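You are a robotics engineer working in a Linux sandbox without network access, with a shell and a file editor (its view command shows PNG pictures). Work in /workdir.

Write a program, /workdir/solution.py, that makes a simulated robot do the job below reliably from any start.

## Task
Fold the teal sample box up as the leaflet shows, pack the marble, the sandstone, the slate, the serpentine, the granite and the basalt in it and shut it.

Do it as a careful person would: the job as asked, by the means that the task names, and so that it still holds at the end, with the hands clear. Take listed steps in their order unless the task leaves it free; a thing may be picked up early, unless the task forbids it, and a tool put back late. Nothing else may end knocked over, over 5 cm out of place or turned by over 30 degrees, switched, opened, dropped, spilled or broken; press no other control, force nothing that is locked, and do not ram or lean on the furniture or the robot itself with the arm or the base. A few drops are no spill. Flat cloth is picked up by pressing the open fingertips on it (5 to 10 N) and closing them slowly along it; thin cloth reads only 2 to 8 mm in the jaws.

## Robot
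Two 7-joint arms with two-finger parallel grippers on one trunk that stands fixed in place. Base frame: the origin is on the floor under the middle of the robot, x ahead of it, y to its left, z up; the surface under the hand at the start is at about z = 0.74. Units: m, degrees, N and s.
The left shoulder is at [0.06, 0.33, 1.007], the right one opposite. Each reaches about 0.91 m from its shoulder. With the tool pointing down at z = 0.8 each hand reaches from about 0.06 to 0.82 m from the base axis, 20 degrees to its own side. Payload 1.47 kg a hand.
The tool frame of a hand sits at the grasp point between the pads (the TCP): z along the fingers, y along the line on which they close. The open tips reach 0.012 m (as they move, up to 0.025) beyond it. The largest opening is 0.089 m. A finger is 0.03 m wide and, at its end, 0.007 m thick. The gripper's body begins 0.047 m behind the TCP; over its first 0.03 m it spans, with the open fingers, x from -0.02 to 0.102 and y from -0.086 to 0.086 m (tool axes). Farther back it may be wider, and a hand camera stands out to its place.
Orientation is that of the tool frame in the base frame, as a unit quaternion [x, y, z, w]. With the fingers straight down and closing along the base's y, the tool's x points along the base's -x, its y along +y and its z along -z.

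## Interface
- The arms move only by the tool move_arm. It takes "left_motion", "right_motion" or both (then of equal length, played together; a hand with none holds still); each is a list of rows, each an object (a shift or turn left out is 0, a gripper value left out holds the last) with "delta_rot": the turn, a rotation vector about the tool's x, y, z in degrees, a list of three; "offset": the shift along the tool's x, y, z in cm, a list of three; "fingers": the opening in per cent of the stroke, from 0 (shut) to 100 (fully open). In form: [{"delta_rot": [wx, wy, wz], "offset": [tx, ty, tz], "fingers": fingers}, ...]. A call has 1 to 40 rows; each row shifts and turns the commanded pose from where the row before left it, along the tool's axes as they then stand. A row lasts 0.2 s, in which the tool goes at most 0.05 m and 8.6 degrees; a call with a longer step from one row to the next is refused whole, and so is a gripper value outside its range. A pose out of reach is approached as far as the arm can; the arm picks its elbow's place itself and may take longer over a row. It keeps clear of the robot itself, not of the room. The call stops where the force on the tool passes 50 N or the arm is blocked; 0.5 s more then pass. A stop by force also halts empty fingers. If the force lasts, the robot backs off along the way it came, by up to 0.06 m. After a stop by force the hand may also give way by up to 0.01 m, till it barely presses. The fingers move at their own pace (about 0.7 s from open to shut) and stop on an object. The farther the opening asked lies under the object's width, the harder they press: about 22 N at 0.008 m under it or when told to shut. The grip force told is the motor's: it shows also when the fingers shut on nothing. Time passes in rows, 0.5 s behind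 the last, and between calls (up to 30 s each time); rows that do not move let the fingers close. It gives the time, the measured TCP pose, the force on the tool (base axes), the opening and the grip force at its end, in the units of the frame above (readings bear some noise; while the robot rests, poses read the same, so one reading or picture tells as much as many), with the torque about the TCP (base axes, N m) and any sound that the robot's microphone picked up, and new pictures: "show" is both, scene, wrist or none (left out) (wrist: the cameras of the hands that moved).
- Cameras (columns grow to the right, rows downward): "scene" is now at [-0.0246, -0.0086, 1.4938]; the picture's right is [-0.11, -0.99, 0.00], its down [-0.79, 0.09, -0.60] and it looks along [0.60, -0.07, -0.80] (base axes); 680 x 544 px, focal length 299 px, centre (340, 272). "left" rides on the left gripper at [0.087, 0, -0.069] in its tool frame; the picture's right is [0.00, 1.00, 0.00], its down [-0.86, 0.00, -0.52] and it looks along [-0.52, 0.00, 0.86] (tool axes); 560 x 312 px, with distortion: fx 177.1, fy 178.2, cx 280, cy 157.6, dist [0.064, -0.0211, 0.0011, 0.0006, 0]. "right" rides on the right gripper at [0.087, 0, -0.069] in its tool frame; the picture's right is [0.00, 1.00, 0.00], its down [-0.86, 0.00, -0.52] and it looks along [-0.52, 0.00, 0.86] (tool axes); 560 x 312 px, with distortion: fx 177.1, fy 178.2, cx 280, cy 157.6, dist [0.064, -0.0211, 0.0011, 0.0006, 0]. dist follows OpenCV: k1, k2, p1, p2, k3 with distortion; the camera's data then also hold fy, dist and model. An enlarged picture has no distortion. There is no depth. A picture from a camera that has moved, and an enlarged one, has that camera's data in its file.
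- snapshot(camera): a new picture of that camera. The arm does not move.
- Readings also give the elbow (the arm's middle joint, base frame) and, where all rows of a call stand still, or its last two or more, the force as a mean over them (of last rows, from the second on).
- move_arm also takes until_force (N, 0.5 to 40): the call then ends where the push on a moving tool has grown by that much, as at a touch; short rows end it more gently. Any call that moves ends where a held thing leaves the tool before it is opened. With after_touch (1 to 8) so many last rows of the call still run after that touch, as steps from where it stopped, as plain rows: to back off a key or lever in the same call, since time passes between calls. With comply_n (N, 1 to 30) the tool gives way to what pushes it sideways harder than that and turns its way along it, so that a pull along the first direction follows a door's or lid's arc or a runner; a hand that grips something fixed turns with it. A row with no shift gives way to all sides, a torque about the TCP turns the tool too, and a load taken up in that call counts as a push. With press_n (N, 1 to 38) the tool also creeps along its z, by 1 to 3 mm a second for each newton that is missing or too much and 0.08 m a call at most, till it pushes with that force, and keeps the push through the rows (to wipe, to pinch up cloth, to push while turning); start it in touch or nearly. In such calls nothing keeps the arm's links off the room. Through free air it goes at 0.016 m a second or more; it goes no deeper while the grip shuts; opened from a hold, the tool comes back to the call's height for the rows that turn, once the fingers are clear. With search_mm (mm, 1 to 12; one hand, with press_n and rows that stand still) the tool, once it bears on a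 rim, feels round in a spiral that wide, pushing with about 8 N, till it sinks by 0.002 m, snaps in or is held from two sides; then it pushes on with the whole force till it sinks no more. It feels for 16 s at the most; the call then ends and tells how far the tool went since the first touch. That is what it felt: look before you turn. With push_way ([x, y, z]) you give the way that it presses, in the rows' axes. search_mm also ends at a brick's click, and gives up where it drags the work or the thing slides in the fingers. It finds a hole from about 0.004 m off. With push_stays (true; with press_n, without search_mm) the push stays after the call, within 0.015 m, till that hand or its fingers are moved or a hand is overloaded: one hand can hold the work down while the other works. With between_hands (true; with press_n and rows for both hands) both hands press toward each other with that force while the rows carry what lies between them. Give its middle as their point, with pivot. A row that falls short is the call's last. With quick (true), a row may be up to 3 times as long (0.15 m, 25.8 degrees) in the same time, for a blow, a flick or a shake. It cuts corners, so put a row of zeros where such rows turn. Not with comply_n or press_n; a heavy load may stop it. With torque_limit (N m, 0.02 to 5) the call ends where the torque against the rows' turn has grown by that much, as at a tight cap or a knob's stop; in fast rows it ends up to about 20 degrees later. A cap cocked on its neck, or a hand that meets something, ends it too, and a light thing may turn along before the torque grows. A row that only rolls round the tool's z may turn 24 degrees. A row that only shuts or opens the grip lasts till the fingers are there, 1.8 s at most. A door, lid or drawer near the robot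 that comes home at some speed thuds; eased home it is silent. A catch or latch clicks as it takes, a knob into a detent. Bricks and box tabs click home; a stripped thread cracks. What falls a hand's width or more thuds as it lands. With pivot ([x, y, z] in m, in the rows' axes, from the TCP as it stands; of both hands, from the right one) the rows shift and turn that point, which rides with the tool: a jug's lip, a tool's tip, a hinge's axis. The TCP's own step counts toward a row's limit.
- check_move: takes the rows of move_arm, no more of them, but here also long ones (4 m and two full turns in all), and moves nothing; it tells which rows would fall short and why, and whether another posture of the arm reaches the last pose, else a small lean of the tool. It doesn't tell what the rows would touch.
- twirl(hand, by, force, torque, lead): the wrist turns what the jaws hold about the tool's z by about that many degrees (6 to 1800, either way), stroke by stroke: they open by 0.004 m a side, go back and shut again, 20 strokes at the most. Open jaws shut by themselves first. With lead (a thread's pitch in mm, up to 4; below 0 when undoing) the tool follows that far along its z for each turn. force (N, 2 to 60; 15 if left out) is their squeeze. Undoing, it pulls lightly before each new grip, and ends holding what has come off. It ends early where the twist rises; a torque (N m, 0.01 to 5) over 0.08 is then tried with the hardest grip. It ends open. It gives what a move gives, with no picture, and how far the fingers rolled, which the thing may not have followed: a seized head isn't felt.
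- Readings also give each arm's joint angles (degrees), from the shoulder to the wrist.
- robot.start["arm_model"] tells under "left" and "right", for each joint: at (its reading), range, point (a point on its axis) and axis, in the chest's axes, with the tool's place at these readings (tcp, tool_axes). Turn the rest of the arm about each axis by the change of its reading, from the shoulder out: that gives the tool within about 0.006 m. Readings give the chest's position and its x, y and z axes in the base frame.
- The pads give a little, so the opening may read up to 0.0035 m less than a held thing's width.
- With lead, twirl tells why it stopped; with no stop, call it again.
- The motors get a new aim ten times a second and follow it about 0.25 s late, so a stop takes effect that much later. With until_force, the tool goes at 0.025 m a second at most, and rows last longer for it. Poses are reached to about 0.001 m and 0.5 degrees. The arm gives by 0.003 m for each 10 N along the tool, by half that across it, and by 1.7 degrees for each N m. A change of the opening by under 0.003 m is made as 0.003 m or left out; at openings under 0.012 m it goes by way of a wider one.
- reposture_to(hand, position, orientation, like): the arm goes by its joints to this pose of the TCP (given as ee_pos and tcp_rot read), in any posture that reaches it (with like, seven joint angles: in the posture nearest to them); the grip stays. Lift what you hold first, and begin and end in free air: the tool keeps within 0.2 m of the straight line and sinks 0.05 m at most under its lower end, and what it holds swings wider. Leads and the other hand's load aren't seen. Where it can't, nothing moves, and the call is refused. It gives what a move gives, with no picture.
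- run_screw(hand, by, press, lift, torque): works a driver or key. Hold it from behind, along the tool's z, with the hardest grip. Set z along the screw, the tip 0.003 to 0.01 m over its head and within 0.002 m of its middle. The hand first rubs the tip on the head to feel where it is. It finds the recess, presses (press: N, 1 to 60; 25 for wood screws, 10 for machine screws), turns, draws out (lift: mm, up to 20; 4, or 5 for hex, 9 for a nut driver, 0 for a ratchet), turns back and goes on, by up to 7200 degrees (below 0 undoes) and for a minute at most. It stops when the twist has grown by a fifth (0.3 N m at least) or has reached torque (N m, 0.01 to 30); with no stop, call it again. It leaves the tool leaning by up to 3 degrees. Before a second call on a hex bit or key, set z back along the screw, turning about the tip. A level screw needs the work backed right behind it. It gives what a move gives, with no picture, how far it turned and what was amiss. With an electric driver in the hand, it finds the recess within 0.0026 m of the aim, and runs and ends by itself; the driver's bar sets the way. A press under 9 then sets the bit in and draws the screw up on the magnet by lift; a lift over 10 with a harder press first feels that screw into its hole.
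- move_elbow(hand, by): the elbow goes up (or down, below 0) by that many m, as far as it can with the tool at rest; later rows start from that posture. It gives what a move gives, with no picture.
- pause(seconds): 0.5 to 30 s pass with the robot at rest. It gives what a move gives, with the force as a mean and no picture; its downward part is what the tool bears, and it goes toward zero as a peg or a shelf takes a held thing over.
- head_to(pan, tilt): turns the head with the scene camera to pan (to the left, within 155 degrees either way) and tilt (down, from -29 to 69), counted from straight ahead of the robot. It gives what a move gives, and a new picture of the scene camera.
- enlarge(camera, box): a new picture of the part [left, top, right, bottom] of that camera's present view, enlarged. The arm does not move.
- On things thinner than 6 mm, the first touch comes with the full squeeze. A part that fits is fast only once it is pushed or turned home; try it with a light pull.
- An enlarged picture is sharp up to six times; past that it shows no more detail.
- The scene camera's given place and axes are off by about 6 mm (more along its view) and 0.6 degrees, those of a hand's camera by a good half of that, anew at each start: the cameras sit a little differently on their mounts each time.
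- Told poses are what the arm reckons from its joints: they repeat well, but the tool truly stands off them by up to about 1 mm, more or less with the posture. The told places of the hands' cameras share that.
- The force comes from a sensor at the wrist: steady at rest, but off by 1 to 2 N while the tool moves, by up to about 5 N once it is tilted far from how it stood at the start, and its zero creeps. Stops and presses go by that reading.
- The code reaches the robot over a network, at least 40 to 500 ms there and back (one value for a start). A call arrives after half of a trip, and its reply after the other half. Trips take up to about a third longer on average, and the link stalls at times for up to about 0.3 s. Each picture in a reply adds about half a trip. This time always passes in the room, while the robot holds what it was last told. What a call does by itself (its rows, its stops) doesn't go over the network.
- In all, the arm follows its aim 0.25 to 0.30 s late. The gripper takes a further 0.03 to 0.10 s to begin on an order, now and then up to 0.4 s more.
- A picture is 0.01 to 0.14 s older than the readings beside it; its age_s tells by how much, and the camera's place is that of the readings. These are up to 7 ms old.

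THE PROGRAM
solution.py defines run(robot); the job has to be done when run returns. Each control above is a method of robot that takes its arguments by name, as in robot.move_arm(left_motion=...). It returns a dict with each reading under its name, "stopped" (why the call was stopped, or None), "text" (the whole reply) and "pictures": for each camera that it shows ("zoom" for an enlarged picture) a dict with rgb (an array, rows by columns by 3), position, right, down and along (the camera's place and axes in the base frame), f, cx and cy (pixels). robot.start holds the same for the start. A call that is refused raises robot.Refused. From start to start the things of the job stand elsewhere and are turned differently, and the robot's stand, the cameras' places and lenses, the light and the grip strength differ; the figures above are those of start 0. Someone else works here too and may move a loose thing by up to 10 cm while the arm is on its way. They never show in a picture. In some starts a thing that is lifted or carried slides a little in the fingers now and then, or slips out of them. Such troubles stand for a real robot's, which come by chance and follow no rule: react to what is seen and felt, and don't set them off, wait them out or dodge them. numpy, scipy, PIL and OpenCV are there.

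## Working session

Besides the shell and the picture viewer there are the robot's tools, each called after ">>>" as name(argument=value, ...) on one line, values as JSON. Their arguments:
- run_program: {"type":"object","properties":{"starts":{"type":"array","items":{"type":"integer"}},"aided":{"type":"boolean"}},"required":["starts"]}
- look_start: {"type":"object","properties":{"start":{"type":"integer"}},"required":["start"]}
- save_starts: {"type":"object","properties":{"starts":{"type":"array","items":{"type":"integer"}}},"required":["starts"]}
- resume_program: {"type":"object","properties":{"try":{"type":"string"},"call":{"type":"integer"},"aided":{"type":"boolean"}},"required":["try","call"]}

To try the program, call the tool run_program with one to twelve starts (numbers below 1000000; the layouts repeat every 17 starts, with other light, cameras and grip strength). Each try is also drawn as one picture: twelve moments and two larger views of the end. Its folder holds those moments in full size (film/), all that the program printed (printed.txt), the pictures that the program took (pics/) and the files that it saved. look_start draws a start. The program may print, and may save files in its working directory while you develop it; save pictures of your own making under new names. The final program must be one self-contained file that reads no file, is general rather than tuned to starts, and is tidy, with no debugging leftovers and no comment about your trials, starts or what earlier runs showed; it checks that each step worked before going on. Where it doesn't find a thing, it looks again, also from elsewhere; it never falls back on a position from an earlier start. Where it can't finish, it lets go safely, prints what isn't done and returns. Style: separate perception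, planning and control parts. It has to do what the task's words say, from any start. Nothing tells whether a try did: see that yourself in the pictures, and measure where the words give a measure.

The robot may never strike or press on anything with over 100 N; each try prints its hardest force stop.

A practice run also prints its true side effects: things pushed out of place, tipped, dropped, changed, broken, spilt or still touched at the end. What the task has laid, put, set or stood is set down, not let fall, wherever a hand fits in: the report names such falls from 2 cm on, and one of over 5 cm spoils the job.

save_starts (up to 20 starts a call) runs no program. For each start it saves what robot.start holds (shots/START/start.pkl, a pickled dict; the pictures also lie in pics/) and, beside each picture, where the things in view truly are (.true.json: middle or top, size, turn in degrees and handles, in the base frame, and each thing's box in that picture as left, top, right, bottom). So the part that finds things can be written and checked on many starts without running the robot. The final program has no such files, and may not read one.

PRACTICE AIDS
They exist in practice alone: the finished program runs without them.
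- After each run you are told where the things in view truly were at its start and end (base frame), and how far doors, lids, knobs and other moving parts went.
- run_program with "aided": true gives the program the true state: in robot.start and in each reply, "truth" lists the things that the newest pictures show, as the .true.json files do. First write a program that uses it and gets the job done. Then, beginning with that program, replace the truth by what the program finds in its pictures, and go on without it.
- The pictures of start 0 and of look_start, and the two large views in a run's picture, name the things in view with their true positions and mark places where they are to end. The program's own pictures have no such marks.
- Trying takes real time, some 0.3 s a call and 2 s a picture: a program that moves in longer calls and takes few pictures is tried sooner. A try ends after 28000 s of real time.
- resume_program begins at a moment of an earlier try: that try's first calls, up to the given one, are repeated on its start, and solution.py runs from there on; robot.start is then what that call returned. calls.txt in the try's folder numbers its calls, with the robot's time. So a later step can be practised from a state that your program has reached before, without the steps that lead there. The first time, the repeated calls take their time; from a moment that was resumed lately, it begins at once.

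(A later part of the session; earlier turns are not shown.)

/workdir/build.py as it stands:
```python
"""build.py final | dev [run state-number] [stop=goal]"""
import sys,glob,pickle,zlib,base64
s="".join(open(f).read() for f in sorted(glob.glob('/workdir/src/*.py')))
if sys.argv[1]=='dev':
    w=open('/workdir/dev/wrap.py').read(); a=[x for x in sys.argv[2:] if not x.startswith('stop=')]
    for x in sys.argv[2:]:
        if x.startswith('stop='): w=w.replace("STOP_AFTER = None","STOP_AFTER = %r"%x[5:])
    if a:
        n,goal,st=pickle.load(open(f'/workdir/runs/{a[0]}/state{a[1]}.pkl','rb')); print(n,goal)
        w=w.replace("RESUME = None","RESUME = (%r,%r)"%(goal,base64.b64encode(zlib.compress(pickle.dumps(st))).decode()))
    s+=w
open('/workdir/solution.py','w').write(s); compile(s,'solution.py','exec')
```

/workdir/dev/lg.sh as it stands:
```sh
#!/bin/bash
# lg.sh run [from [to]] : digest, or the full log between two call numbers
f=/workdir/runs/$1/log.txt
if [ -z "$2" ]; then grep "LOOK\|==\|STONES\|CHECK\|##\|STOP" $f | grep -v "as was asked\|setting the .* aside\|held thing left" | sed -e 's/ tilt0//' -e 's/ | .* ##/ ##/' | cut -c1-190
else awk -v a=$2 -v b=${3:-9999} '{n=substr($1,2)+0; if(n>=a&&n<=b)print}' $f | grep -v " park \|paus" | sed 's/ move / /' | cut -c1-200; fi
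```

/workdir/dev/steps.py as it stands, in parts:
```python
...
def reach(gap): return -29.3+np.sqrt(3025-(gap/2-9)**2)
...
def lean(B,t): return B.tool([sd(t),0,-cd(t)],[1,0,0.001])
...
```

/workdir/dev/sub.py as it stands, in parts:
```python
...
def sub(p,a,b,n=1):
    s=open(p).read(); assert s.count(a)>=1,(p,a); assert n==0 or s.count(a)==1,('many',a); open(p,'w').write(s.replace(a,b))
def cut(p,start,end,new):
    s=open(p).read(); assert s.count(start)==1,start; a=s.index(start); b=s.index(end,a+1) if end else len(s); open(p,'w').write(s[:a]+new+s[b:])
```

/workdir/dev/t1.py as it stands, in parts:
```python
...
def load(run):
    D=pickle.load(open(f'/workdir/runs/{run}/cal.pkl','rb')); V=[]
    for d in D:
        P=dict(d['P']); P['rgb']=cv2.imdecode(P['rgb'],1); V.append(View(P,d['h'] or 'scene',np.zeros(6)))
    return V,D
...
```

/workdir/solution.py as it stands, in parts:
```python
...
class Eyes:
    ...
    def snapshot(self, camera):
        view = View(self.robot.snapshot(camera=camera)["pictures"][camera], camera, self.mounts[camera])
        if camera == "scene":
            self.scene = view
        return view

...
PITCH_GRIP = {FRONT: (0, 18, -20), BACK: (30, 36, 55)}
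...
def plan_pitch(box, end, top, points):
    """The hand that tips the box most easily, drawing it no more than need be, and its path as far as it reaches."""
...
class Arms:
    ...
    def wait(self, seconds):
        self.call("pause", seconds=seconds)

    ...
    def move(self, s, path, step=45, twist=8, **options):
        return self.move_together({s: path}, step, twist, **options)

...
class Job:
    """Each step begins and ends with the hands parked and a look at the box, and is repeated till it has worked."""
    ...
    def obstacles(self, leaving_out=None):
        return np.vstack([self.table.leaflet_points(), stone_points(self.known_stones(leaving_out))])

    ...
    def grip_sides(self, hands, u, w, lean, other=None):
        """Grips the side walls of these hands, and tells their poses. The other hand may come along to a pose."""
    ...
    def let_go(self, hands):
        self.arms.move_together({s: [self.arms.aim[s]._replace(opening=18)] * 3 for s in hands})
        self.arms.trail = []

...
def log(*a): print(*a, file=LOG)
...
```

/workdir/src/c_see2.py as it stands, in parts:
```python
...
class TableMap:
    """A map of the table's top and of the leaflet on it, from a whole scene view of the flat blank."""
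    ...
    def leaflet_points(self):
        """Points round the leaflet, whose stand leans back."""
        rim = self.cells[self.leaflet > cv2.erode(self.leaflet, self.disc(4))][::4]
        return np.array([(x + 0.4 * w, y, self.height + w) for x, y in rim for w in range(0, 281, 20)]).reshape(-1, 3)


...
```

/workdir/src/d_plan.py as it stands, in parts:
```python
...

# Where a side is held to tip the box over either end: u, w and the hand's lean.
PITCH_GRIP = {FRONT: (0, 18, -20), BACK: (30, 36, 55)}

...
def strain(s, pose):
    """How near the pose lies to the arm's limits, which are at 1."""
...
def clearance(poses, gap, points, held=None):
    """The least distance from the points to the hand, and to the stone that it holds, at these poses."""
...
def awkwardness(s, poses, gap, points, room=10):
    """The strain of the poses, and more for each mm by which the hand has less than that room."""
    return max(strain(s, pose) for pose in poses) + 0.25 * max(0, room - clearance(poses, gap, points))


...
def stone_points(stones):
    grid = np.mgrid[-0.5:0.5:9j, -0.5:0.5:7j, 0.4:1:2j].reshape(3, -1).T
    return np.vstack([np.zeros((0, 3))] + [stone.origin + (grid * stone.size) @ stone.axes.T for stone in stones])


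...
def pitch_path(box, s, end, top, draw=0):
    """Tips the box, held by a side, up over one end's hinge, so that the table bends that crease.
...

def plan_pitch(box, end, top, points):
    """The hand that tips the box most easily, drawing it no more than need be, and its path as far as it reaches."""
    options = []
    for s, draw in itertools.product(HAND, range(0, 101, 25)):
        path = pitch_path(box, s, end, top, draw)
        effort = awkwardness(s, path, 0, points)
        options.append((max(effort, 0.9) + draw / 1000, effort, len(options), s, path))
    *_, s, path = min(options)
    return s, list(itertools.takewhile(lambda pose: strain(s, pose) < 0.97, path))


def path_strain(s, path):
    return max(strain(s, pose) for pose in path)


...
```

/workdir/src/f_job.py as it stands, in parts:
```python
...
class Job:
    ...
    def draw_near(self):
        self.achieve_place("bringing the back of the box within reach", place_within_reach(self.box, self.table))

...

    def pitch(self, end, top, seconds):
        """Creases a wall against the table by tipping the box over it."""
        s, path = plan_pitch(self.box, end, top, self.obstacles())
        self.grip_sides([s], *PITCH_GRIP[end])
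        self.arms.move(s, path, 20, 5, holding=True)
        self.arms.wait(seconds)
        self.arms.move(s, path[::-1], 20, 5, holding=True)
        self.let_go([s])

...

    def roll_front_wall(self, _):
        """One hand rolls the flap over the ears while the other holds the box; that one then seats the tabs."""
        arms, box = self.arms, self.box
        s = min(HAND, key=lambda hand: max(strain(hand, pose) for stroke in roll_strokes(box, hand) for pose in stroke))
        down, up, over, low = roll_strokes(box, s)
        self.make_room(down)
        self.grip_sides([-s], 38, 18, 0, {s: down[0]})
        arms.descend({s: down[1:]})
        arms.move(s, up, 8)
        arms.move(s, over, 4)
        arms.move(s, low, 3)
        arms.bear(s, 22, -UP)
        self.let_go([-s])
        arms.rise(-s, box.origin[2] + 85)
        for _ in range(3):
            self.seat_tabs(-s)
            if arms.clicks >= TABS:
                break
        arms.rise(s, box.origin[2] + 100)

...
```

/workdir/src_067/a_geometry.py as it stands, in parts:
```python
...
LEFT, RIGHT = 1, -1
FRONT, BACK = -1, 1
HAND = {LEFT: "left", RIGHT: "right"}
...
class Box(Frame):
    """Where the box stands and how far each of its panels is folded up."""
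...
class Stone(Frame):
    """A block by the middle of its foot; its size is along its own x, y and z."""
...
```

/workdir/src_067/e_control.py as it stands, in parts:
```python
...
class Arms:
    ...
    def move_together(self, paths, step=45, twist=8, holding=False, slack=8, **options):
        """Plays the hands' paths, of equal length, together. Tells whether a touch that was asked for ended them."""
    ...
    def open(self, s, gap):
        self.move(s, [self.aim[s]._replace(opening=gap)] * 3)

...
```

```bash
cd /workdir; cat dev/L.py; cat > dev/t24.py <<'EOF'
exec(open('/workdir/dev/L.py').read())
import glob, pickle, re
seen=set()
for f in sorted(glob.glob('/workdir/runs/0[5-7]*_start*/state*.pkl'))[::-1]:
    try: n,goal,st=pickle.load(open(f,'rb'))
    except Exception: continue
    if goal not in ("folding the front wall","folding the back wall"): continue
    lay=int(re.search(r'start(\d+)',f).group(1))%17
    if (lay,goal) in seen or '069' in f: continue
    seen.add((lay,goal))
    box=Box(*st['box']); table=TableMap.__new__(TableMap); table.__dict__.update(st['table']); table.cells=np.indices(TableMap.SHAPE).transpose(1,2,0)*TableMap.CELL+TableMap.CORNER
    pts=np.vstack([table.leaflet_points(), stone_points([Stone(*s) for s in st['loose'].values()])])
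    end,top=(FRONT,56) if 'front' in goal else (BACK,95)
    out=[]
    for draw in ((0,) if end==FRONT else (0,50,100)):
        out.append(' '.join(f"{path_strain(s,pitch_path(box,s,end,top,draw)):.2f}/{clearance(pitch_path(box,s,end,top,draw),0,pts):.0f}" for s in HAND))
    print(goal[12:17],f"{lay:2d}",box.origin[:2].round(),round(box.yaw),' | '.join(out))
EOF
python3 dev/t24.py | sort
```

```text
import pickle,time,sys,json,glob,os
for f in ('a_geometry','b_see','c_see2','d_plan'): exec(open(f'/workdir/src/{f}.py').read())
np.set_printoptions(precision=2,suppress=True,linewidth=200)
def loadpic(f,mount=np.zeros(6),cam='scene'):
    P=json.load(open(f.replace('.png','.json'))); P['rgb']=cv2.imread(f)[...,::-1].copy(); return View(P,cam,mount)
def draw(box,view,k=2):
    im=cv2.resize(view.rgb.astype(np.uint8)[...,::-1],None,fx=k,fy=k,interpolation=cv2.INTER_CUBIC).copy()
    _,_,px,n=MODEL.outline(box,view); s=support(box,view)
    for p,q in zip(px,s): cv2.circle(im,tuple(np.round(((p+.5)*k-.5)*16).astype(int)),18,(0,255,255) if q>.4 else (0,0,255),-1,cv2.LINE_AA,4)
    return im
def picmap(run):
    calls=[l.split() for l in open(f'/workdir/runs/{run}/calls.txt')]
    z=[int(c[0]) for c in calls if len(c)>3 and c[3]=='enlarge']; P=sorted(glob.glob(f'/workdir/runs/{run}/pics/*_zoom.png'),key=lambda f:int(os.path.basename(f).split('_')[0]))
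    return dict(zip(z[::-1],P[::-1]))
def short(b,T):
    o=f"({b.origin[0]:.1f},{b.origin[1]:.1f},{b.yaw:.1f})"
    for k,v in b.folds.items():
        tr=T.get(k,{}).get('now')
        if abs(v)>2 or abs(tr or 0)>2: o+=f" {''.join(w[0] for w in k.split()) if ' ' in k else k}={v:.0f}"+(f"/{tr:.0f}" if tr is not None and abs(tr-v)>1.5 else "")
    return o
def getlook(run,n):
    m,G,moved,T=pickle.load(open(f'/workdir/runs/{run}/look{n}.pkl','rb'))
    return loadpic(picmap(run)[int(n)],m['scene']),[Box(*g) for g in G],moved,T

import re
def getstate(run,n=None):
    fs=sorted(glob.glob(f'/workdir/runs/{run}/state*.pkl'),key=lambda f:int(re.search(r'state(\d+)',f).group(1)))
    n,goal,st=pickle.load(open(fs[0] if n is None else f'/workdir/runs/{run}/state{n}.pkl','rb'))
    t=TableMap.__new__(TableMap); t.__dict__.update(st['table']); t.cells=np.indices(TableMap.SHAPE).transpose(1, 2, 0) * TableMap.CELL + TableMap.CORNER
    return n,st,t
def truth(run):
    L=int(run.split('start')[1])%17
    return {x['name']:x for x in json.load(open(glob.glob(f'/workdir/shots/{L}/pics/*scene.true.json')[0]))['things']}
def stoneviews(run):
    n,st,t=getstate(run); pm=picmap(run)
    return st,t,[loadpic(pm[k],st['mounts']['scene']) for k in sorted(pm) if 25<k<=n+0]
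def rect(view,stone,k=3,m=6):
    g=np.mgrid[-20-m:20+m:1/k,-27.5-m:27.5+m:1/k]; P=np.dstack([g[1],-g[0],np.full(g[0].shape,20.)])
    return sample(view.rgb,view.project(stone.origin+P@stone.axes.T))
RUNS=[r for r in sorted(os.path.basename(d) for d in glob.glob('/workdir/runs/05[456]_*')) if glob.glob(f'/workdir/runs/{r}/state*')]
back   0 [409. -97.] 4 0.83/71 1.15/39 | 0.34/75 1.15/39 | 0.00/60 1.15/39
back   1 [437. 209.] -21 0.86/33 0.72/100 | 0.80/33 0.37/100 | 0.80/33 0.04/100
back   2 [443.  21.] 6 0.65/37 1.26/60 | 0.65/37 0.73/66 | 0.65/37 0.37/66
back   3 [465. -34.] 11 0.84/53 1.46/97 | 0.34/56 0.91/88 | 0.09/66 0.36/81
back   4 [496. 107.] 25 0.62/63 2.83/47 | 0.62/62 2.28/47 | 0.62/72 1.73/47
back   5 [511. -39.] 5 1.60/73 1.74/54 | 1.09/55 1.20/54 | 0.58/59 0.65/54
back   6 [487.  74.] -23 1.82/71 0.58/42 | 1.27/71 0.15/40 | 0.71/71 0.00/70
back   7 [490. -17.] 21 0.56/54 2.05/41 | 0.10/48 1.49/41 | 0.00/57 0.94/41
back   8 [546.   7.] 24 1.00/68 2.79/77 | 0.53/75 2.23/77 | 0.08/79 1.68/73
back   9 [449.  43.] -13 1.31/68 0.60/78 | 0.76/67 0.12/58 | 0.48/68 0.08/64
back  10 [451.  -1.] -4 1.19/51 0.89/66 | 0.65/51 0.47/71 | 0.43/51 0.47/63
back  11 [512. -40.] -28 2.70/34 0.38/52 | 2.15/34 0.01/40 | 1.59/34 0.01/49
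back  12 [489. 120.] -23 1.69/65 0.73/47 | 1.14/65 0.33/64 | 0.59/65 0.00/87
back  13 [463.  53.] 6 0.80/94 1.61/59 | 0.67/94 1.08/63 | 0.67/94 0.55/66
back  14 [430. -54.] 11 0.53/75 1.00/43 | 0.13/79 0.72/43 | 0.13/79 0.72/43
back  15 [513.  30.] -26 2.33/54 0.60/58 | 1.78/54 0.16/61 | 1.22/54 0.00/62
back  16 [410. -13.] 0 0.67/47 0.84/67 | 0.67/62 0.84/92 | 0.67/73 0.84/100
front  0 [536. -90.] 7 0.07/69 0.54/63
front  1 [536. 162.] -17 0.46/74 0.18/95
front  2 [513.  28.] 6 0.50/82 0.19/67
front  3 [555. -15.] 10 0.00/52 0.26/92
front  4 [529. 124.] 26 0.66/66 1.09/100
front  5 [580. -32.] 6 0.29/52 0.35/79
front  6 [504.  60.] -22 0.48/93 0.00/72
front  7 [484. -11.] 23 0.03/75 0.48/45
front  8 [591.  39.] 25 0.00/79 1.22/88
front  9 [502.  31.] -14 0.54/63 0.02/54
front 10 [580.  -7.] -3 0.42/62 0.21/63
front 11 [548. -63.] -29 0.98/81 0.04/55
front 12 [592.  70.] -25 0.78/100 0.02/59
front 13 [519.  57.] 6 0.61/100 0.11/66
front 14 [483. -44.] 10 0.11/84 0.81/85
front 15 [582.  -5.] -26 0.98/97 0.00/57
front 16 [445. -11.] 0 0.78/67 0.93/100
```

```bash
cd /workdir; cat > dev/x_pitch.py <<'EOF'

def pitch_x(self, end, top, seconds):
    PITCH_GRIP[FRONT] = GRIP
    s, path = plan_pitch(self.box, end, top, self.obstacles())
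    self.grip_sides([s], *PITCH_GRIP[end])
    spy = self.arms.robot
    def show(k):
        r = self.arms.reading
        spy.snapshot(camera="scene")
        T = spy.truth
        log("   k", k, "tilt", T["teal sample box"]["tilt"], T["teal sample box"]["centre"], "fw", T.get("front wall", {}).get("now"), "ls", T.get("left side", {}).get("now"), "grip", r["left_gripper_force"], "tq", r["left_ft_torque"])
    self.arms.move(s, path, 20, TW, holding=True); show(0)
    self.arms.wait(3); show(1)
    self.arms.move(s, path[::-1], 20, 5, holding=True); show(2)
    self.let_go([s]); show(3)
    raise Stop
Job.pitch = pitch_x
EOF
python3 build.py dev 070_start1042 125 "stop=folding the front wall"; cat dev/x_pitch.py >> solution.py; echo "GRIP=(0,18,-20); TW=5" >> solution.py
```

```text
125 folding the front wall
```

>>> resume_program(try="070_start1042", call=125, aided=true)

```text
start 1042: the program ran to its end; ended at 282 s after 16 calls; force stops 0; side effects: none; picture: runs/072_start1042/film.png
truly, at the start (base frame, m): teal sample box middle [0.577, -0.031, 0.741], turned -85.0 degrees; marble middle [0.621, 0.371, 0.75], turned 104.0 degrees; teal sample box inside top [0.579, -0.031, 0.743], turned -85.0 degrees; sandstone middle [0.682, -0.272, 0.75], turned -116.0 degrees; slate middle [0.516, -0.277, 0.75], turned 147.0 degrees; serpentine middle [0.71, 0.227, 0.75], turned 115.0 degrees; granite middle [0.561, 0.187, 0.75], turned 156.0 degrees; basalt middle [0.548, -0.365, 0.75], turned -101.0 degrees; teal sample box right side middle [0.589, -0.167, 0.741], turned to 0.0 degrees (shut 90.0, open 0.0); teal sample box right front ear middle [0.497, -0.175, 0.741], turned to -0.0 degrees (shut 90.0, open 0.0); teal sample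 box left front ear middle [0.473, 0.098, 0.741], turned to -0.0 degrees (shut 90.0, open 0.0); teal sample box right back ear middle [0.68, -0.159, 0.741], turned to 0.0 degrees (shut 90.0, open 0.0); teal sample box left side middle [0.565, 0.106, 0.741], turned to 0.0 degrees (shut 90.0, open 0.0); teal sample box wall top middle [0.456, -0.041, 0.741], turned to -0.0 degrees (shut 90.0, open 0.0); teal sample box front wall middle [0.485, -0.039, 0.741], turned to -0.0 degrees (shut 90.0, open 0.0); teal sample box inner wall middle [0.428, -0.044, 0.741], turned to -0.0 degrees (shut 90.0, open 0.0)
truly, at the end (base frame, m): teal sample box middle [0.58, -0.032, 0.742], turned -85.0 degrees; marble middle [0.621, 0.371, 0.75], turned 104.0 degrees; teal sample box inside top [0.582, -0.032, 0.743], turned -85.0 degrees; sandstone middle [0.682, -0.272, 0.75], turned -116.0 degrees; slate middle [0.516, -0.277, 0.75], turned 147.0 degrees; serpentine middle [0.71, 0.227, 0.75], turned 115.0 degrees; granite middle [0.561, 0.187, 0.75], turned 156.0 degrees; basalt middle [0.548, -0.365, 0.75], turned -101.0 degrees; teal sample box left side middle [0.57, 0.081, 0.767], turned to 86.6 degrees (shut 90.0, open 0.0); teal sample box left front ear middle [0.51, 0.046, 0.769], turned to 91.4 degrees (shut 90.0, open 0.0); teal sample box left back ear middle [0.659, 0.097, 0.767], turned to -16.9 degrees (shut 90.0, open 0.0); teal sample box back wall middle [0.672, -0.023, 0.742], turned to -0.1 degrees (shut 90.0, open 0.0); teal sample box front wall middle [0.489, -0.04, 0.743], turned to 4.2 degrees (shut 90.0, open 0.0); teal sample box wall top middle [0.46, -0.043, 0.746], turned to 1.1 degrees (shut 90.0, open 0.0); teal sample box left lid wing middle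 [0.75, 0.111, 0.742], turned to 0.4 degrees (shut 90.0, open 0.0); teal sample box inner wall middle [0.432, -0.046, 0.749], turned to 1.2 degrees (shut 90.0, open 0.0)
truly, parts that move: teal sample box right side turns from 90 (shut) to 0 (open) degrees: 0 at the start, 0 to 0 on the way, 0 at the end; teal sample box right front ear turns from 90 (shut) to 0 (open) degrees: -0 at the start, -0 to 91.2 on the way, 91.2 at the end; teal sample box left front ear turns from 90 (shut) to 0 (open) degrees: -0 at the start, -0 to 92.2 on the way, 91.4 at the end; teal sample box right back ear turns from 90 (shut) to 0 (open) degrees: 0 at the start, 0 to 0 on the way, 0 at the end; teal sample box left side turns from 90 (shut) to 0 (open) degrees: 0 at the start, 0 to 90.5 on the way, 86.6 at the end; teal sample box wall top turns from 90 (shut) to 0 (open) degrees: -0 at the start, -0 to 4.8 on the way, 1.1 at the end; teal sample box front wall turns from 90 (shut) to 0 (open) degrees: -0 at the start, -0 to 16.5 on the way, 4.2 at the end; teal sample box inner wall turns from 90 (shut) to 0 (open) degrees: -0 at the start, -0 to 3.4 on the way, 1.2 at the end
stopped [16] LOOK (580.0,-31.7,740.0,5.5) sup0.95 err[0.  0.3] 0.5 tilt0 fw=1/4 ls=86 lfe=92 lbe=-16 rs=84 rfe=92 rbe=-13
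```

```bash
cd /workdir; cut -c1-220 runs/072_start1042/log.txt | tail -9; python3 build.py dev 070_start1042 125 "stop=folding the front wall"; cat dev/x_pitch.py >> solution.py; echo "GRIP=(-35,18,-20); TW=5" >> solution.py
```

```text
[8] move grip_sides | l4 [ -0.3 111.8  18.8] F[0.3 0.3 0.2] g2.8
[9] move pitch_x | l23 [-43.4 112.1  68.1] F[ 1.2 -0.4  2.9] g3.2
   k 0 tilt 33 [0.546, -0.035, 0.797] fw 16.5 ls 90.4 grip 16.8 tq [-0.13, 0.37, 0.03]
[11] paus wait
   k 1 tilt 33 [0.547, -0.034, 0.796] fw 16.5 ls 90.5 grip 17.0 tq [-0.14, 0.37, 0.05]
[13] move pitch_x | l23 [  0.1 111.3  21.7] F[-0.9  0.1  4.5] g3.2
   k 2 tilt 4 [0.58, -0.032, 0.746] fw 4.8 ls 90.0 grip 17.1 tq [0.03, -0.21, -0.04]
[15] move let_go | l3 [ -0.2 111.3  21. ] F[0.2 0.4 0.5] g18.0
   k 3 tilt 0 [0.58, -0.032, 0.742] fw 4.2 ls 86.6 grip 0.0 tq [-0.06, 0.0, 0.02]
125 folding the front wall
```

>>> resume_program(try="070_start1042", call=125, aided=true)

```text
start 1042: the program ran to its end; ended at 282 s after 16 calls; force stops 0; side effects: none; picture: runs/073_start1042/film.png
truly, at the start (base frame, m): teal sample box middle [0.577, -0.031, 0.741], turned -85.0 degrees; marble middle [0.621, 0.371, 0.75], turned 104.0 degrees; teal sample box inside top [0.579, -0.031, 0.743], turned -85.0 degrees; sandstone middle [0.682, -0.272, 0.75], turned -116.0 degrees; slate middle [0.516, -0.277, 0.75], turned 147.0 degrees; serpentine middle [0.71, 0.227, 0.75], turned 115.0 degrees; granite middle [0.561, 0.187, 0.75], turned 156.0 degrees; basalt middle [0.548, -0.365, 0.75], turned -101.0 degrees; teal sample box right side middle [0.589, -0.167, 0.741], turned to 0.0 degrees (shut 90.0, open 0.0); teal sample box right front ear middle [0.497, -0.175, 0.741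], turned to -0.0 degrees (shut 90.0, open 0.0); teal sample box left front ear middle [0.473, 0.098, 0.741], turned to -0.0 degrees (shut 90.0, open 0.0); teal sample box right back ear middle [0.68, -0.159, 0.741], turned to 0.0 degrees (shut 90.0, open 0.0); teal sample box left side middle [0.565, 0.106, 0.741], turned to 0.0 degrees (shut 90.0, open 0.0); teal sample box wall top middle [0.456, -0.041, 0.741], turned to -0.0 degrees (shut 90.0, open 0.0); teal sample box front wall middle [0.485, -0.039, 0.741], turned to -0.0 degrees (shut 90.0, open 0.0); teal sample box inner wall middle [0.428, -0.044, 0.741], turned to -0.0 degrees (shut 90.0, open 0.0)
truly, at the end (base frame, m): teal sample box middle [0.581, -0.032, 0.742], turned -85.0 degrees; marble middle [0.621, 0.371, 0.75], turned 104.0 degrees; teal sample box inside top [0.583, -0.032, 0.743], turned -85.0 degrees; sandstone middle [0.682, -0.272, 0.75], turned -116.0 degrees; slate middle [0.516, -0.277, 0.75], turned 147.0 degrees; serpentine middle [0.71, 0.227, 0.75], turned 115.0 degrees; granite middle [0.561, 0.187, 0.75], turned 156.0 degrees; basalt middle [0.548, -0.365, 0.75], turned -101.0 degrees; teal sample box left side middle [0.57, 0.08, 0.767], turned to 86.6 degrees (shut 90.0, open 0.0); teal sample box left front ear middle [0.511, 0.045, 0.769], turned to 91.2 degrees (shut 90.0, open 0.0); teal sample box left back ear middle [0.66, 0.097, 0.767], turned to -16.4 degrees (shut 90.0, open 0.0); teal sample box front wall middle [0.491, -0.041, 0.751], turned to 22.4 degrees (shut 90.0, open 0.0); teal sample box wall top middle [0.465, -0.043, 0.762], turned to 1.3 degrees (shut 90.0, open 0.0); teal sample box inner wall middle [0.439, -0.046, 0.774], turned to 1.3 degrees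 (shut 90.0, open 0.0); teal sample box back wall middle [0.673, -0.024, 0.742], turned to -0.0 degrees (shut 90.0, open 0.0); teal sample box right front ear middle [0.527, -0.123, 0.77], turned to 90.9 degrees (shut 90.0, open 0.0)
truly, parts that move: teal sample box right side turns from 90 (shut) to 0 (open) degrees: 0 at the start, 0 to 0 on the way, 0 at the end; teal sample box right front ear turns from 90 (shut) to 0 (open) degrees: -0 at the start, -0 to 92 on the way, 90.9 at the end; teal sample box left front ear turns from 90 (shut) to 0 (open) degrees: -0 at the start, -0 to 92.2 on the way, 91.2 at the end; teal sample box right back ear turns from 90 (shut) to 0 (open) degrees: 0 at the start, 0 to 0 on the way, 0 at the end; teal sample box left side turns from 90 (shut) to 0 (open) degrees: 0 at the start, 0 to 90 on the way, 86.6 at the end; teal sample box wall top turns from 90 (shut) to 0 (open) degrees: -0 at the start, -0 to 3.1 on the way, 1.3 at the end; teal sample box front wall turns from 90 (shut) to 0 (open) degrees: -0 at the start, -0 to 46.3 on the way, 22.4 at the end; teal sample box inner wall turns from 90 (shut) to 0 (open) degrees: -0 at the start, -0 to 1.5 on the way, 1.3 at the end
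stopped [16] LOOK (580.0,-31.7,740.0,5.5) sup0.95 err[-1.   0.3] 0.5 tilt0 fw=1/22 ls=86 lfe=92 lbe=-16 rs=84 rfe=92 rbe=-13
```

```bash
cd /workdir; cut -c1-220 runs/073_start1042/log.txt | tail -11
```

```text
[5] move approach | l12 [-35.5 115.7  69.9] F[0.2 0.3 0.1] g43.6
[7] move grip_sides | l11 [-35.4 116.5  18.9] F[0.3 0.2 0.4] g43.6
[8] move grip_sides | l4 [-34.8 111.4  19.4] F[0.7 0.6 2.3] g2.8
[9] move pitch_x | l23 [-63.8 111.4  39.6] F[ 1.  -0.1  3. ] g2.8
   k 0 tilt 50 [0.554, -0.034, 0.796] fw 46.2 ls 89.6 grip 16.7 tq [-0.06, 0.26, -0.03]
[11] paus wait
   k 1 tilt 50 [0.554, -0.034, 0.796] fw 46.3 ls 89.6 grip 17.3 tq [-0.08, 0.26, -0.02]
[13] move pitch_x | l23 [-34.7 110.6  20.6] F[-0.8 -0.   3.2] g2.8
   k 2 tilt 1 [0.581, -0.032, 0.743] fw 22.6 ls 90.0 grip 16.8 tq [0.0, -0.23, 0.01]
[15] move let_go | l3 [-35.8 111.8  17.9] F[0.5 0.1 0.4] g18.0
   k 3 tilt 0 [0.581, -0.032, 0.742] fw 22.4 ls 86.6 grip 0.1 tq [-0.01, 0.04, 0.0]
```

```bash
cd /workdir; cp -r src src_070; cat dev/sub.py; cat > /tmp/ed.py <<'EOF'
exec(open('/workdir/dev/sub.py').read())
sub(D,'''# Where a side is held to tip the box over either end: u, w and the hand's lean.
PITCH_GRIP = {FRONT: (0, 18, -20), BACK: (30, 36, 55)}''','''# Where a side is held to tip the box over either end: u, w and the hand's lean. Near that end, it takes the least twist.
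PITCH_GRIP = {FRONT: (-36, 18, -20), BACK: (30, 36, 55)}''')
cut(D,'def plan_pitch(','def path_strain(','''def plan_pitch(box, end, top, points, most_hands):
    """The hands that tip the box most easily, drawing it no more than need be, and their paths as far as they reach."""
    options = []
    for hands, draw in itertools.product([(LEFT,), (RIGHT,), (LEFT, RIGHT)][:most_hands + 1], range(0, 101, 25)):
        paths = {s: pitch_path(box, s, end, top, draw) for s in hands}
        effort = max(awkwardness(s, path, 0, points) for s, path in paths.items())
        options.append((max(effort, 0.9), -len(hands), draw, effort, len(options), paths))
    paths = min(options)[-1]
    return {s: list(itertools.takewhile(lambda pose: strain(s, pose) < 0.97, path)) for s, path in paths.items()}


''')
cut(F,'    def pitch(self, end','    def roll_front_wall','''    def pitch(self, attempt, end, top, seconds):
        """Creases a wall against the table by tipping the box over it; with both hands once one has not been enough."""
        paths = plan_pitch(self.box, end, top, self.obstacles(), 2 if attempt else 1)
        self.grip_sides(paths, *PITCH_GRIP[end])
        self.arms.move_together(paths, 20, 5, holding=True)
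        self.arms.wait(seconds)
        self.arms.move_together({s: path[::-1] for s, path in paths.items()}, 20, 5, holding=True)
        self.let_go(paths)

    def crease_front_wall(self, attempt):
        self.pitch(attempt, FRONT, 58 + 4 * attempt, 1 + attempt)

    def crease_back_wall(self, attempt):
        self.draw_near()
        self.pitch(attempt, BACK, 95, 3 + 2 * attempt)

''')
EOF
python3 /tmp/ed.py; python3 dev/lint.py; grep -h "LOOK" runs/07*/log.txt runs/067*/log.txt | grep -o "fw=[0-9]* " | sort | uniq -c | sort -k2.4n | head -30
```

```text
A,B,C,D,E_,F=['/workdir/src/'+n for n in ('a_geometry.py','b_see.py','c_see2.py','d_plan.py','e_control.py','f_job.py')]
def sub(p,a,b,n=1):
    s=open(p).read(); assert s.count(a)>=1,(p,a); assert n==0 or s.count(a)==1,('many',a); open(p,'w').write(s.replace(a,b))
def cut(p,start,end,new):
    s=open(p).read(); assert s.count(start)==1,start; a=s.index(start); b=s.index(end,a+1) if end else len(s); open(p,'w').write(s[:a]+new+s[b:])
long 778
1951 lines
      1 fw=3 
      1 fw=4 
      1 fw=5 
      1 fw=8 
      1 fw=95 
      2 fw=21 
      2 fw=23 
      2 fw=26 
      2 fw=27 
      2 fw=93 
      3 fw=25 
      4 fw=24 
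     11 fw=88 
     16 fw=92 
     20 fw=91 
     76 fw=90 
    128 fw=89 
```

```bash
cd /workdir; cat > /tmp/ed.py <<'EOF'
exec(open('/workdir/dev/sub.py').read())
sub(D,'''# Where a side is held to tip the box over either end: u, w and the hand's lean. Near that end, it takes the least twist.''','''# Where a side is held to tip the box over either end: u, w and the hand's lean. Near that end it takes least twist.''')
EOF
python3 /tmp/ed.py; python3 dev/lint.py; python3 build.py dev 070_start1042 125
```

```text
1951 lines
125 folding the front wall
```

>>> resume_program(try="070_start1042", call=125, aided=true)

```text
start 1042: the program ran to its end; ended at 937 s after 335 calls; force stops 0; side effects: none; picture: runs/074_start1042/film.png
truly, at the start (base frame, m): teal sample box middle [0.577, -0.031, 0.741], turned -85.0 degrees; marble middle [0.621, 0.371, 0.75], turned 104.0 degrees; teal sample box inside top [0.579, -0.031, 0.743], turned -85.0 degrees; sandstone middle [0.682, -0.272, 0.75], turned -116.0 degrees; slate middle [0.516, -0.277, 0.75], turned 147.0 degrees; serpentine middle [0.71, 0.227, 0.75], turned 115.0 degrees; granite middle [0.561, 0.187, 0.75], turned 156.0 degrees; basalt middle [0.548, -0.365, 0.75], turned -101.0 degrees; teal sample box right side middle [0.589, -0.167, 0.741], turned to 0.0 degrees (shut 90.0, open 0.0); teal sample box right front ear middle [0.497, -0.175, 0.741], turned to -0.0 degrees (shut 90.0, open 0.0); teal sample box left front ear middle [0.473, 0.098, 0.741], turned to -0.0 degrees (shut 90.0, open 0.0); teal sample box right back ear middle [0.68, -0.159, 0.741], turned to 0.0 degrees (shut 90.0, open 0.0); teal sample box left side middle [0.565, 0.106, 0.741], turned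 to 0.0 degrees (shut 90.0, open 0.0); teal sample box wall top middle [0.456, -0.041, 0.741], turned to -0.0 degrees (shut 90.0, open 0.0); teal sample box front wall middle [0.485, -0.039, 0.741], turned to -0.0 degrees (shut 90.0, open 0.0); teal sample box inner wall middle [0.428, -0.044, 0.741], turned to -0.0 degrees (shut 90.0, open 0.0)
truly, at the end (base frame, m): teal sample box middle [0.505, -0.06, 0.741], turned -89.0 degrees; marble middle [0.532, 0.001, 0.753], turned 91.0 degrees; teal sample box inside top [0.507, -0.06, 0.743], turned -89.0 degrees; sandstone middle [0.533, -0.121, 0.753], turned -90.0 degrees; slate middle [0.484, -0.123, 0.753], turned 90.0 degrees; serpentine middle [0.482, 0.001, 0.753], turned 91.0 degrees; granite middle [0.478, -0.06, 0.753], turned 90.0 degrees; teal sample box right lid wing middle [0.508, -0.168, 0.775], turned to 87.8 degrees (shut 90.0, open 0.0); teal sample box right side middle [0.506, -0.172, 0.767], turned to 89.3 degrees (shut 90.0, open 0.0); teal sample box right front ear middle [0.443, -0.143, 0.767], turned to 89.6 degrees (shut 90.0, open 0.0)
truly, parts that move: teal sample box right side turns from 90 (shut) to 0 (open) degrees: 0 at the start, 0 to 90.1 on the way, 89.3 at the end; teal sample box right front ear turns from 90 (shut) to 0 (open) degrees: -0 at the start, -0 to 99.1 on the way, 89.6 at the end; teal sample box left front ear turns from 90 (shut) to 0 (open) degrees: -0 at the start, -0 to 107.5 on the way, 89.6 at the end; teal sample box right back ear turns from 90 (shut) to 0 (open) degrees: 0 at the start, -12.2 to 160.1 on the way, 90.2 at the end; teal sample box left side turns from 90 (shut) to 0 (open) degrees: 0 at the start, 0 to 90.2 on the way, 89.9 at the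 end; teal sample box wall top turns from 90 (shut) to 0 (open) degrees: -0 at the start, -0 to 96.4 on the way, 87.7 at the end; teal sample box front wall turns from 90 (shut) to 0 (open) degrees: -0 at the start, -0 to 91.1 on the way, 89.4 at the end; teal sample box inner wall turns from 90 (shut) to 0 (open) degrees: -0 at the start, -0 to 109.1 on the way, 91.5 at the end
DONE [335] LOOK (503.6,-59.9,740.0,0.8) sup0.55 err[-1.4  0.1] -0.2 tilt0 fw=91 wt=84 iw=93 bw=90 lid=90 tf=89 ls=91 lfe=91 lbe=93 lw=85 rs=90 rfe=91 rbe=92 rw=88
```

```bash
cd /workdir; dev/lg.sh 074_start1042 | grep -v STONES | cut -c1-170
```

```text
[4] LOOK (580.0,-31.7,740.0,5.5) sup0.95 err[-1.   0.3] 0.5 ls=86 lfe=92 lbe=-16 rs=84 rfe=92 rbe=-13
[4] == folding the front wall (1s)
[16] LOOK (580.6,-31.9,740.0,5.6) sup0.95 err[-0.4  0.1] -0.4 fw=24 ls=86 lfe=91 lbe=-16 rs=84 rfe=91 rbe=-13
[18] == locking the front wall (20s)
[37] move bear ## heard: click, click
[47] LOOK (583.9,-31.5,740.0,5.4) sup0.90 err[-0.1 -0.5] 0.4 fw=92 wt=84 iw=93 ls=89 lfe=91 lbe=-16 rs=89 rfe=91 rbe=-13
[49] == folding the left back ear (68s)
[49] == bringing the back of the box within reach (69s)
[62] LOOK (510.0,-39.3,740.0,5.3) sup0.95 err[-0.  -0.3] 0.3 fw=92 wt=84 iw=93 ls=89 lfe=91 lbe=-16 rs=89 rfe=91 rbe=-13
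[81] LOOK (509.7,-40.3,740.0,5.4) sup0.94 err[-0.3 -0.3] 0.4 fw=92 wt=84 iw=93 ls=89 lfe=91 lbe=94 rs=90 rfe=91 rbe=-13
[83] == folding the right back ear (108s)
[83] == bringing the back of the box within reach (108s)
[100] LOOK (510.0,-40.5,740.0,5.5) sup0.93 err[ 0.  -0.5] 0.5 fw=92 wt=84 iw=93 ls=90 lfe=91 lbe=94 rs=90 rfe=91 rbe=93
[102] == folding the back wall (132s)
[102] == bringing the back of the box within reach (132s)
[114] LOOK (513.7,-40.2,740.0,6.0) sup0.93 err[-0.3 -0.2] 0.0 fw=92 wt=84 iw=93 bw=5 ls=90 lfe=91 lbe=93 rs=89 rfe=91 rbe=93
[116] == bringing the back of the box within reach (150s)
[131] LOOK (515.4,-40.0,740.0,6.1) sup0.93 err[0.4 0. ] 0.1 fw=92 wt=84 iw=93 bw=38 ls=91 lfe=91 lbe=92 rs=89 rfe=91 rbe=92
[133] == packing the marble (175s)
[147] CHECK noted marb[0.1 0.4]2 [55. 40. 20.] [26.3 61.   3. ] -89 True [[0.535, 0.023, 0.753], 0]
[151] LOOK (515.5,-40.2,740.0,6.1) sup0.93 err[-0.5 -0.2] 0.1 fw=92 wt=84 iw=93 bw=38 ls=90 lfe=91 lbe=92 rs=89 rfe=91 rbe=92
[153] == packing the sandstone (189s)
[167] CHECK noted sand[-0.1  0.2]0 [55. 40. 20.] [ 26.  -60.8   3. ] -90 True [[0.548, -0.098, 0.753], 0]
[171] LOOK (515.7,-40.7,740.0,6.2) sup0.93 err[-0.3  0.3] 0.2 fw=92 wt=84 iw=93 bw=38 ls=91 lfe=91 lbe=92 rs=89 rfe=91 rbe=92
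[173] == packing the slate (204s)
[187] CHECK noted slat[-0.5  2. ]1 [55. 40. 20.] [-22.9 -61.2   3. ] -89 True [[0.5, -0.106, 0.753], 0]
[191] LOOK (515.8,-41.4,740.0,6.2) sup0.93 err[-0.2 -0.4] 0.2 fw=92 wt=84 iw=93 bw=39 ls=91 lfe=91 lbe=92 rs=89 rfe=91 rbe=92
[193] == packing the serpentine (219s)
[207] CHECK noted serp[0.2 0.4]1 [55. 40. 20.] [-22.9  62.7   3. ] -89 True [[0.486, 0.018, 0.753], 0]
[211] LOOK (515.7,-40.9,740.0,6.1) sup0.91 err[-0.3  0.1] 0.1 fw=92 wt=84 iw=93 bw=39 ls=90 lfe=91 lbe=92 rs=89 rfe=91 rbe=92
[213] == packing the granite (234s)
[227] CHECK noted gran[ 0.2 -1.3]1 [55. 40. 20.] [-18.8  -1.3   3. ] -89 True [[0.497, -0.043, 0.753], 0]
[231] LOOK (514.3,-41.1,740.0,6.3) sup0.92 err[ 0.3 -0.1] 0.3 fw=92 wt=84 iw=93 bw=39 ls=90 lfe=91 lbe=92 lw=-2 rs=89 rfe=91 rbe=92
[233] == packing the basalt (249s)
[249] CHECK noted basa[0.1 1. ]-0 [55. 40. 20.] [31.  -0.3  3. ] 89 True [[0.545, -0.039, 0.753], 0]
[253] LOOK (514.3,-41.2,740.0,6.2) sup0.92 err[ 0.3 -0.2] 0.2 fw=92 wt=84 iw=93 bw=39 ls=91 lfe=91 lbe=92 lw=-2 rs=89 rfe=91 rbe=92
[253] == packing the marble (266s)
[253] == packing the sandstone (266s)
[253] == packing the slate (266s)
[253] == packing the serpentine (266s)
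[253] == packing the granite (266s)
[253] == packing the basalt (266s)
[253] == folding the left wing and the right wing (267s)
[253] == setting the box straight (267s)
[266] LOOK (510.0,-60.2,740.0,0.4) sup0.94 err[-0.  -0.2] 0.4 fw=92 wt=84 iw=93 bw=39 ls=90 lfe=91 lbe=93 rs=89 rfe=91 rbe=92
[281] LOOK (509.0,-60.9,740.0,0.8) sup0.94 err[0.  0.1] -0.2 fw=92 wt=84 iw=93 bw=42 ls=90 lfe=91 lbe=93 lw=55 rs=89 rfe=91 rbe=92 rw=56
[281] == folding the tuck flap (299s)
[281] == setting the box straight (299s)
[294] LOOK (508.1,-60.8,740.0,0.3) sup0.93 err[0.1 0.2] 0.3 fw=92 wt=84 iw=93 bw=46 tf=66 ls=90 lfe=91 lbe=93 lw=55 rs=89 rfe=91 rbe=92 rw=55
[294] == lowering the wings into the box (322s)
[294] == setting the box straight (322s)
[310] CHECK lid back wall=91.0>89.9/None lid=66.3>67.0/67.2 tuck flap=66.0>66.0/65.9 [-1.1  1.2  0. ]
[313] LOOK (504.1,-59.9,740.0,0.6) sup0.64 err[-0.9  0.1] -0.4 fw=91 wt=84 iw=93 bw=90 lid=67 tf=66 ls=91 lfe=91 lbe=93 lw=85 rs=90 rfe=91 rbe=92 rw=91/87
[313] == shutting the lid (361s)
[313] == lowering the wings into the box (361s)
[332] CHECK lid back wall=90.7>89.8/None lid=89.5>89.8/89.1 tuck flap=89.0>89.0/91.0 [-1.7  1.1  0. ]
[335] LOOK (503.6,-59.9,740.0,0.8) sup0.55 err[-1.4  0.1] -0.2 fw=91 wt=84 iw=93 bw=90 lid=90 tf=89 ls=91 lfe=91 lbe=93 lw=85 rs=90 rfe=91 rbe=92 rw=88
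```

```bash
cd /workdir; head -3 runs/074_start1042/calls.txt; sed -n '124,130p;225,242p' runs/074_start1042/calls.txt; ls runs/074_start1042/*.pkl | grep state | tr '\n' ' '; dev/lg.sh 074_start1042 102 131; grep -h "LOOK" runs/070*/log.txt runs/067*/log.txt runs/064*/log.txt | grep "fw=[89]" | grep -v "lw=[2-9][0-9]" | grep -o "bw=[0-9]* " | sort | uniq -c
```

```text
1 3.4 s reposture_to
2 6.7 s reposture_to
3 6.7 s snapshot
124 255.7 s enlarge
125 256.0 s enlarge
126 256.1 s snapshot
127 256.9 s reposture_to
128 257.7 s reposture_to
129 257.8 s enlarge
130 261.1 s move_arm
225 469.5 s enlarge
226 470.6 s enlarge
227 471.0 s enlarge
228 474.5 s move_arm
229 474.6 s enlarge
230 476.6 s move_arm
231 478.5 s move_arm
232 483.1 s move_arm
233 486.6 s pause
234 491.3 s move_arm
235 492.7 s move_arm
236 494.1 s move_arm
237 496.7 s move_arm
238 498.3 s reposture_to
239 498.4 s enlarge
240 499.8 s enlarge
241 500.2 s enlarge
242 504.1 s move_arm
runs/074_start1042/state102.pkl runs/074_start1042/state116.pkl runs/074_start1042/state133.pkl runs/074_start1042/state153.pkl runs/074_start1042/state173.pkl runs/074_start1042/state18.pkl runs/074_start1042/state193.pkl runs/074_start1042/state213.pkl runs/074_start1042/state233.pkl runs/074_start1042/state253.pkl runs/074_start1042/state281.pkl runs/074_start1042/state294.pkl runs/074_start1042/state313.pkl runs/074_start1042/state4.pkl runs/074_start1042/state49.pkl runs/074_start1042/state83.pkl [102] STONES marb[-0.6  1.2]1 sand[-0.2 -0. ]0 slat[ 0.1 -1. ]-0 serp[-0.8  0.7]-0 gran[-1.6  1.1]-1 basa[-0.2 -1.5]0
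[102] == setting the marble aside (132s)
[102] == setting the sandstone aside (132s)
[102] == setting the slate aside (132s)
[102] == setting the serpentine aside (132s)
[102] == setting the granite aside (132s)
[102] == setting the basalt aside (132s)
[102] == folding the back wall (132s)
[102] == bringing the back of the box within reach (132s)
[103] approach | l11 [ 29.7 116.6  70.5] F[ 0.7  0.5 -0.1] g44.4
[105] grip_sides | l7 [ 29.7 115.5  36.2] F[0.7 0.1 0.5] g44.4
[106] grip_sides | l4 [ 30.1 111.   36.7] F[ 1.7 -0.3  3.6] g2.8
[107] pitch | l20 [ 28.3 110.1  41.9] F[-2.2  2.1 11.1] g2.8
[109] pitch | l20 [ 30.  111.4  39.4] F[ 1.1 -0.2  2.9] g3.2
[110] let_go | l3 [ 30.5 111.5  36.2] F[0.8 0.  0.1] g18.0
[114] LOOK (513.7,-40.2,740.0,6.0) sup0.93 err[-0.3 -0.2] 0.0 tilt0 fw=92 wt=84 iw=93 bw=5 ls=90 lfe=91 lbe=93 rs=89 rfe=91 rbe=93
[116] STONES marb[-0.6  1.2]1 sand[-0.2  0.3]1 slat[ 0.1 -1. ]-0 serp[-0.8  0.7]-0 gran[-1.6  1.1]-1 basa[-0.2 -1.5]0
[116] == bringing the back of the box within reach (150s)
[117] approach | l11 [ 30.  115.6  69.4] F[ 0.8 -0.1  0.2] g44.0 | r11 [  30.9 -116.1   68.9] F[ 1.   0.1 -1.5] g44.0
[119] grip_sides | l7 [ 29.6 116.4  35.9] F[0.5 0.  0. ] g44.0 | r7 [  30.5 -115.8   35.7] F[ 0.9  0.4 -1.1] g44.0
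[120] grip_sides | l4 [ 29.7 111.5  36.3] F[ 1.5 -0.8  1.4] g2.8 | r4 [  30.7 -111.    36. ] F[-0.5  0.6  2.3] g3.2
[121] pitch | l20 [  4.6 111.3  39.4] F[1.3 1.2 7.1] g3.2 | r20 [   4.2 -111.7   37. ] F[ 0.4 -0.5  3.1] g2.8
[123] pitch | l20 [ 30.1 111.6  37.7] F[0.9 0.7 3.3] g3.2 | r20 [  30.3 -111.    37.5] F[1.3 0.8 2.3] g3.2
[124] let_go | l3 [ 30.8 111.8  35.3] F[ 0.6 -0.3  0.1] g18.0 | r3 [  30.8 -111.    35.7] F[ 0.8  0.4 -1. ] g18.0
[131] LOOK (515.4,-40.0,740.0,6.1) sup0.93 err[0.4 0. ] 0.1 tilt0 fw=92 wt=84 iw=93 bw=38 ls=91 lfe=91 lbe=92 rs=89 rfe=91 rbe=92
      8 bw=31 
      8 bw=36 
     22 bw=37 
    107 bw=38 
     49 bw=39 
```

```bash
cd /workdir; cat > dev/x_pitch.py <<'EOF'

def pitch_x(self, attempt, end, top, seconds):
    PITCH_GRIP[end] = GRIP
    paths = plan_pitch(self.box, end, TOP, self.obstacles(), HANDS)
    self.grip_sides(paths, *PITCH_GRIP[end])
    spy = self.arms.robot
    def show(k):
        r = self.arms.reading
        spy.snapshot(camera="scene")
        T = spy.truth
        log("   k", k, "tilt", T["teal sample box"]["tilt"], T["teal sample box"]["centre"], *[(n, T.get(n, {}).get("now")) for n in ("back wall", "lid", "left side")], "grip", r["left_gripper_force"], "tq", r["left_ft_torque"])
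    n = len(paths[LEFT])
    for a, b in SPLIT(n):
        self.arms.move_together({s: p[a:b] for s, p in paths.items()}, 20, TW, holding=True); show(b)
    self.arms.wait(3); show(1)
    self.arms.move_together({s: p[::-1] for s, p in paths.items()}, 20, 5, holding=True); show(2)
    self.let_go(paths); show(3)
    raise Stop
Job.pitch = pitch_x
EOF
python3 build.py dev 074_start1042 102 "stop=folding the back wall"; cat dev/x_pitch.py >> solution.py; echo "GRIP=(43,25,45); TW=5; TOP=88; HANDS=1; SPLIT=lambda n:[(0,n)]" >> solution.py
```

```text
102 bringing the back of the box within reach
```

>>> resume_program(try="074_start1042", call=227, aided=true)

```text
start 1042: the program ran to its end; ended at 473 s after 4 calls; force stops 0; side effects: none; picture: runs/075_start1042/film.png
truly, at the start (base frame, m): teal sample box middle [0.577, -0.031, 0.741], turned -85.0 degrees; marble middle [0.621, 0.371, 0.75], turned 104.0 degrees; teal sample box inside top [0.579, -0.031, 0.743], turned -85.0 degrees; sandstone middle [0.682, -0.272, 0.75], turned -116.0 degrees; slate middle [0.516, -0.277, 0.75], turned 147.0 degrees; serpentine middle [0.71, 0.227, 0.75], turned 115.0 degrees; granite middle [0.561, 0.187, 0.75], turned 156.0 degrees; basalt middle [0.548, -0.365, 0.75], turned -101.0 degrees; teal sample box right side middle [0.589, -0.167, 0.741], turned to 0.0 degrees (shut 90.0, open 0.0); teal sample box right front ear middle [0.497, -0.175, 0.741], turned to -0.0 degrees (shut 90.0, open 0.0); teal sample box left front ear middle [0.473, 0.098, 0.741], turned to -0.0 degrees (shut 90.0, open 0.0); teal sample box right back ear middle [0.68, -0.159, 0.741], turned to 0.0 degrees (shut 90.0, open 0.0); teal sample box left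 side middle [0.565, 0.106, 0.741], turned to 0.0 degrees (shut 90.0, open 0.0); teal sample box wall top middle [0.456, -0.041, 0.741], turned to -0.0 degrees (shut 90.0, open 0.0); teal sample box front wall middle [0.485, -0.039, 0.741], turned to -0.0 degrees (shut 90.0, open 0.0); teal sample box inner wall middle [0.428, -0.044, 0.741], turned to -0.0 degrees (shut 90.0, open 0.0)
truly, at the end (base frame, m): teal sample box middle [0.51, -0.04, 0.742], turned -85.0 degrees; marble middle [0.621, 0.371, 0.75], turned 104.0 degrees; teal sample box inside top [0.512, -0.04, 0.743], turned -85.0 degrees; sandstone middle [0.682, -0.272, 0.75], turned -116.0 degrees; slate middle [0.516, -0.277, 0.75], turned 147.0 degrees; serpentine middle [0.71, 0.227, 0.75], turned 115.0 degrees; granite middle [0.561, 0.187, 0.75], turned 156.0 degrees; basalt middle [0.548, -0.365, 0.75], turned -101.0 degrees; teal sample box right side middle [0.521, -0.152, 0.767], turned to 89.7 degrees (shut 90.0, open 0.0)
truly, parts that move: teal sample box right side turns from 90 (shut) to 0 (open) degrees: 0 at the start, 0 to 90 on the way, 89.7 at the end; teal sample box right front ear turns from 90 (shut) to 0 (open) degrees: -0 at the start, -0 to 99.1 on the way, 89.6 at the end; teal sample box left front ear turns from 90 (shut) to 0 (open) degrees: -0 at the start, -0 to 107.5 on the way, 89.6 at the end; teal sample box right back ear turns from 90 (shut) to 0 (open) degrees: 0 at the start, -12.2 to 160.1 on the way, 91.3 at the end; teal sample box left side turns from 90 (shut) to 0 (open) degrees: 0 at the start, 0 to 90 on the way, 89.8 at the end; teal sample box wall top turns from 90 (shut) to 0 (open) degrees: -0 at the start, -0 to 96.4 on the way, 88 at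 the end; teal sample box front wall turns from 90 (shut) to 0 (open) degrees: -0 at the start, -0 to 91.1 on the way, 89.4 at the end; teal sample box inner wall turns from 90 (shut) to 0 (open) degrees: -0 at the start, -0 to 109.1 on the way, 91.2 at the end
DONE [4] LOOK (510.0,-40.5,740.0,5.5) sup0.94 err[-0.  -0.5] 0.5 tilt0 fw=92 wt=84 iw=93 ls=90 lfe=91 lbe=94 rs=89 rfe=91 rbe=93
```

```bash
cd /workdir; cut -c1-220 runs/075_start1042/log.txt | tail -12
```

```text
[4] LOOK (510.0,-40.5,740.0,5.5) sup0.94 err[-0.  -0.5] 0.5 tilt0 fw=92 wt=84 iw=93 ls=90 lfe=91 lbe=94 rs=89 rfe=91 rbe=93
```

```bash
cd /workdir; python3 - <<'EOF'
s=open('build.py').read()
s=s.replace("if not x.startswith('stop=')]","if '=' not in x]").replace("; print(n,goal)","; goal=([x[5:] for x in sys.argv if x.startswith('goal=')] or [goal])[0]; print(n,goal)")
open('build.py','w').write(s)
EOF
cat > dev/xb.sh <<'EOF'
cd /workdir; python3 build.py dev 074_start1042 102 "goal=folding the back wall" "stop=folding the back wall"; cat dev/x_pitch.py >> solution.py; echo "$1" >> solution.py
EOF
bash dev/xb.sh "GRIP=(43,25,45); TW=5; TOP=88; HANDS=1; SPLIT=lambda n:[(0,n)]"
```

```text
102 folding the back wall
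```

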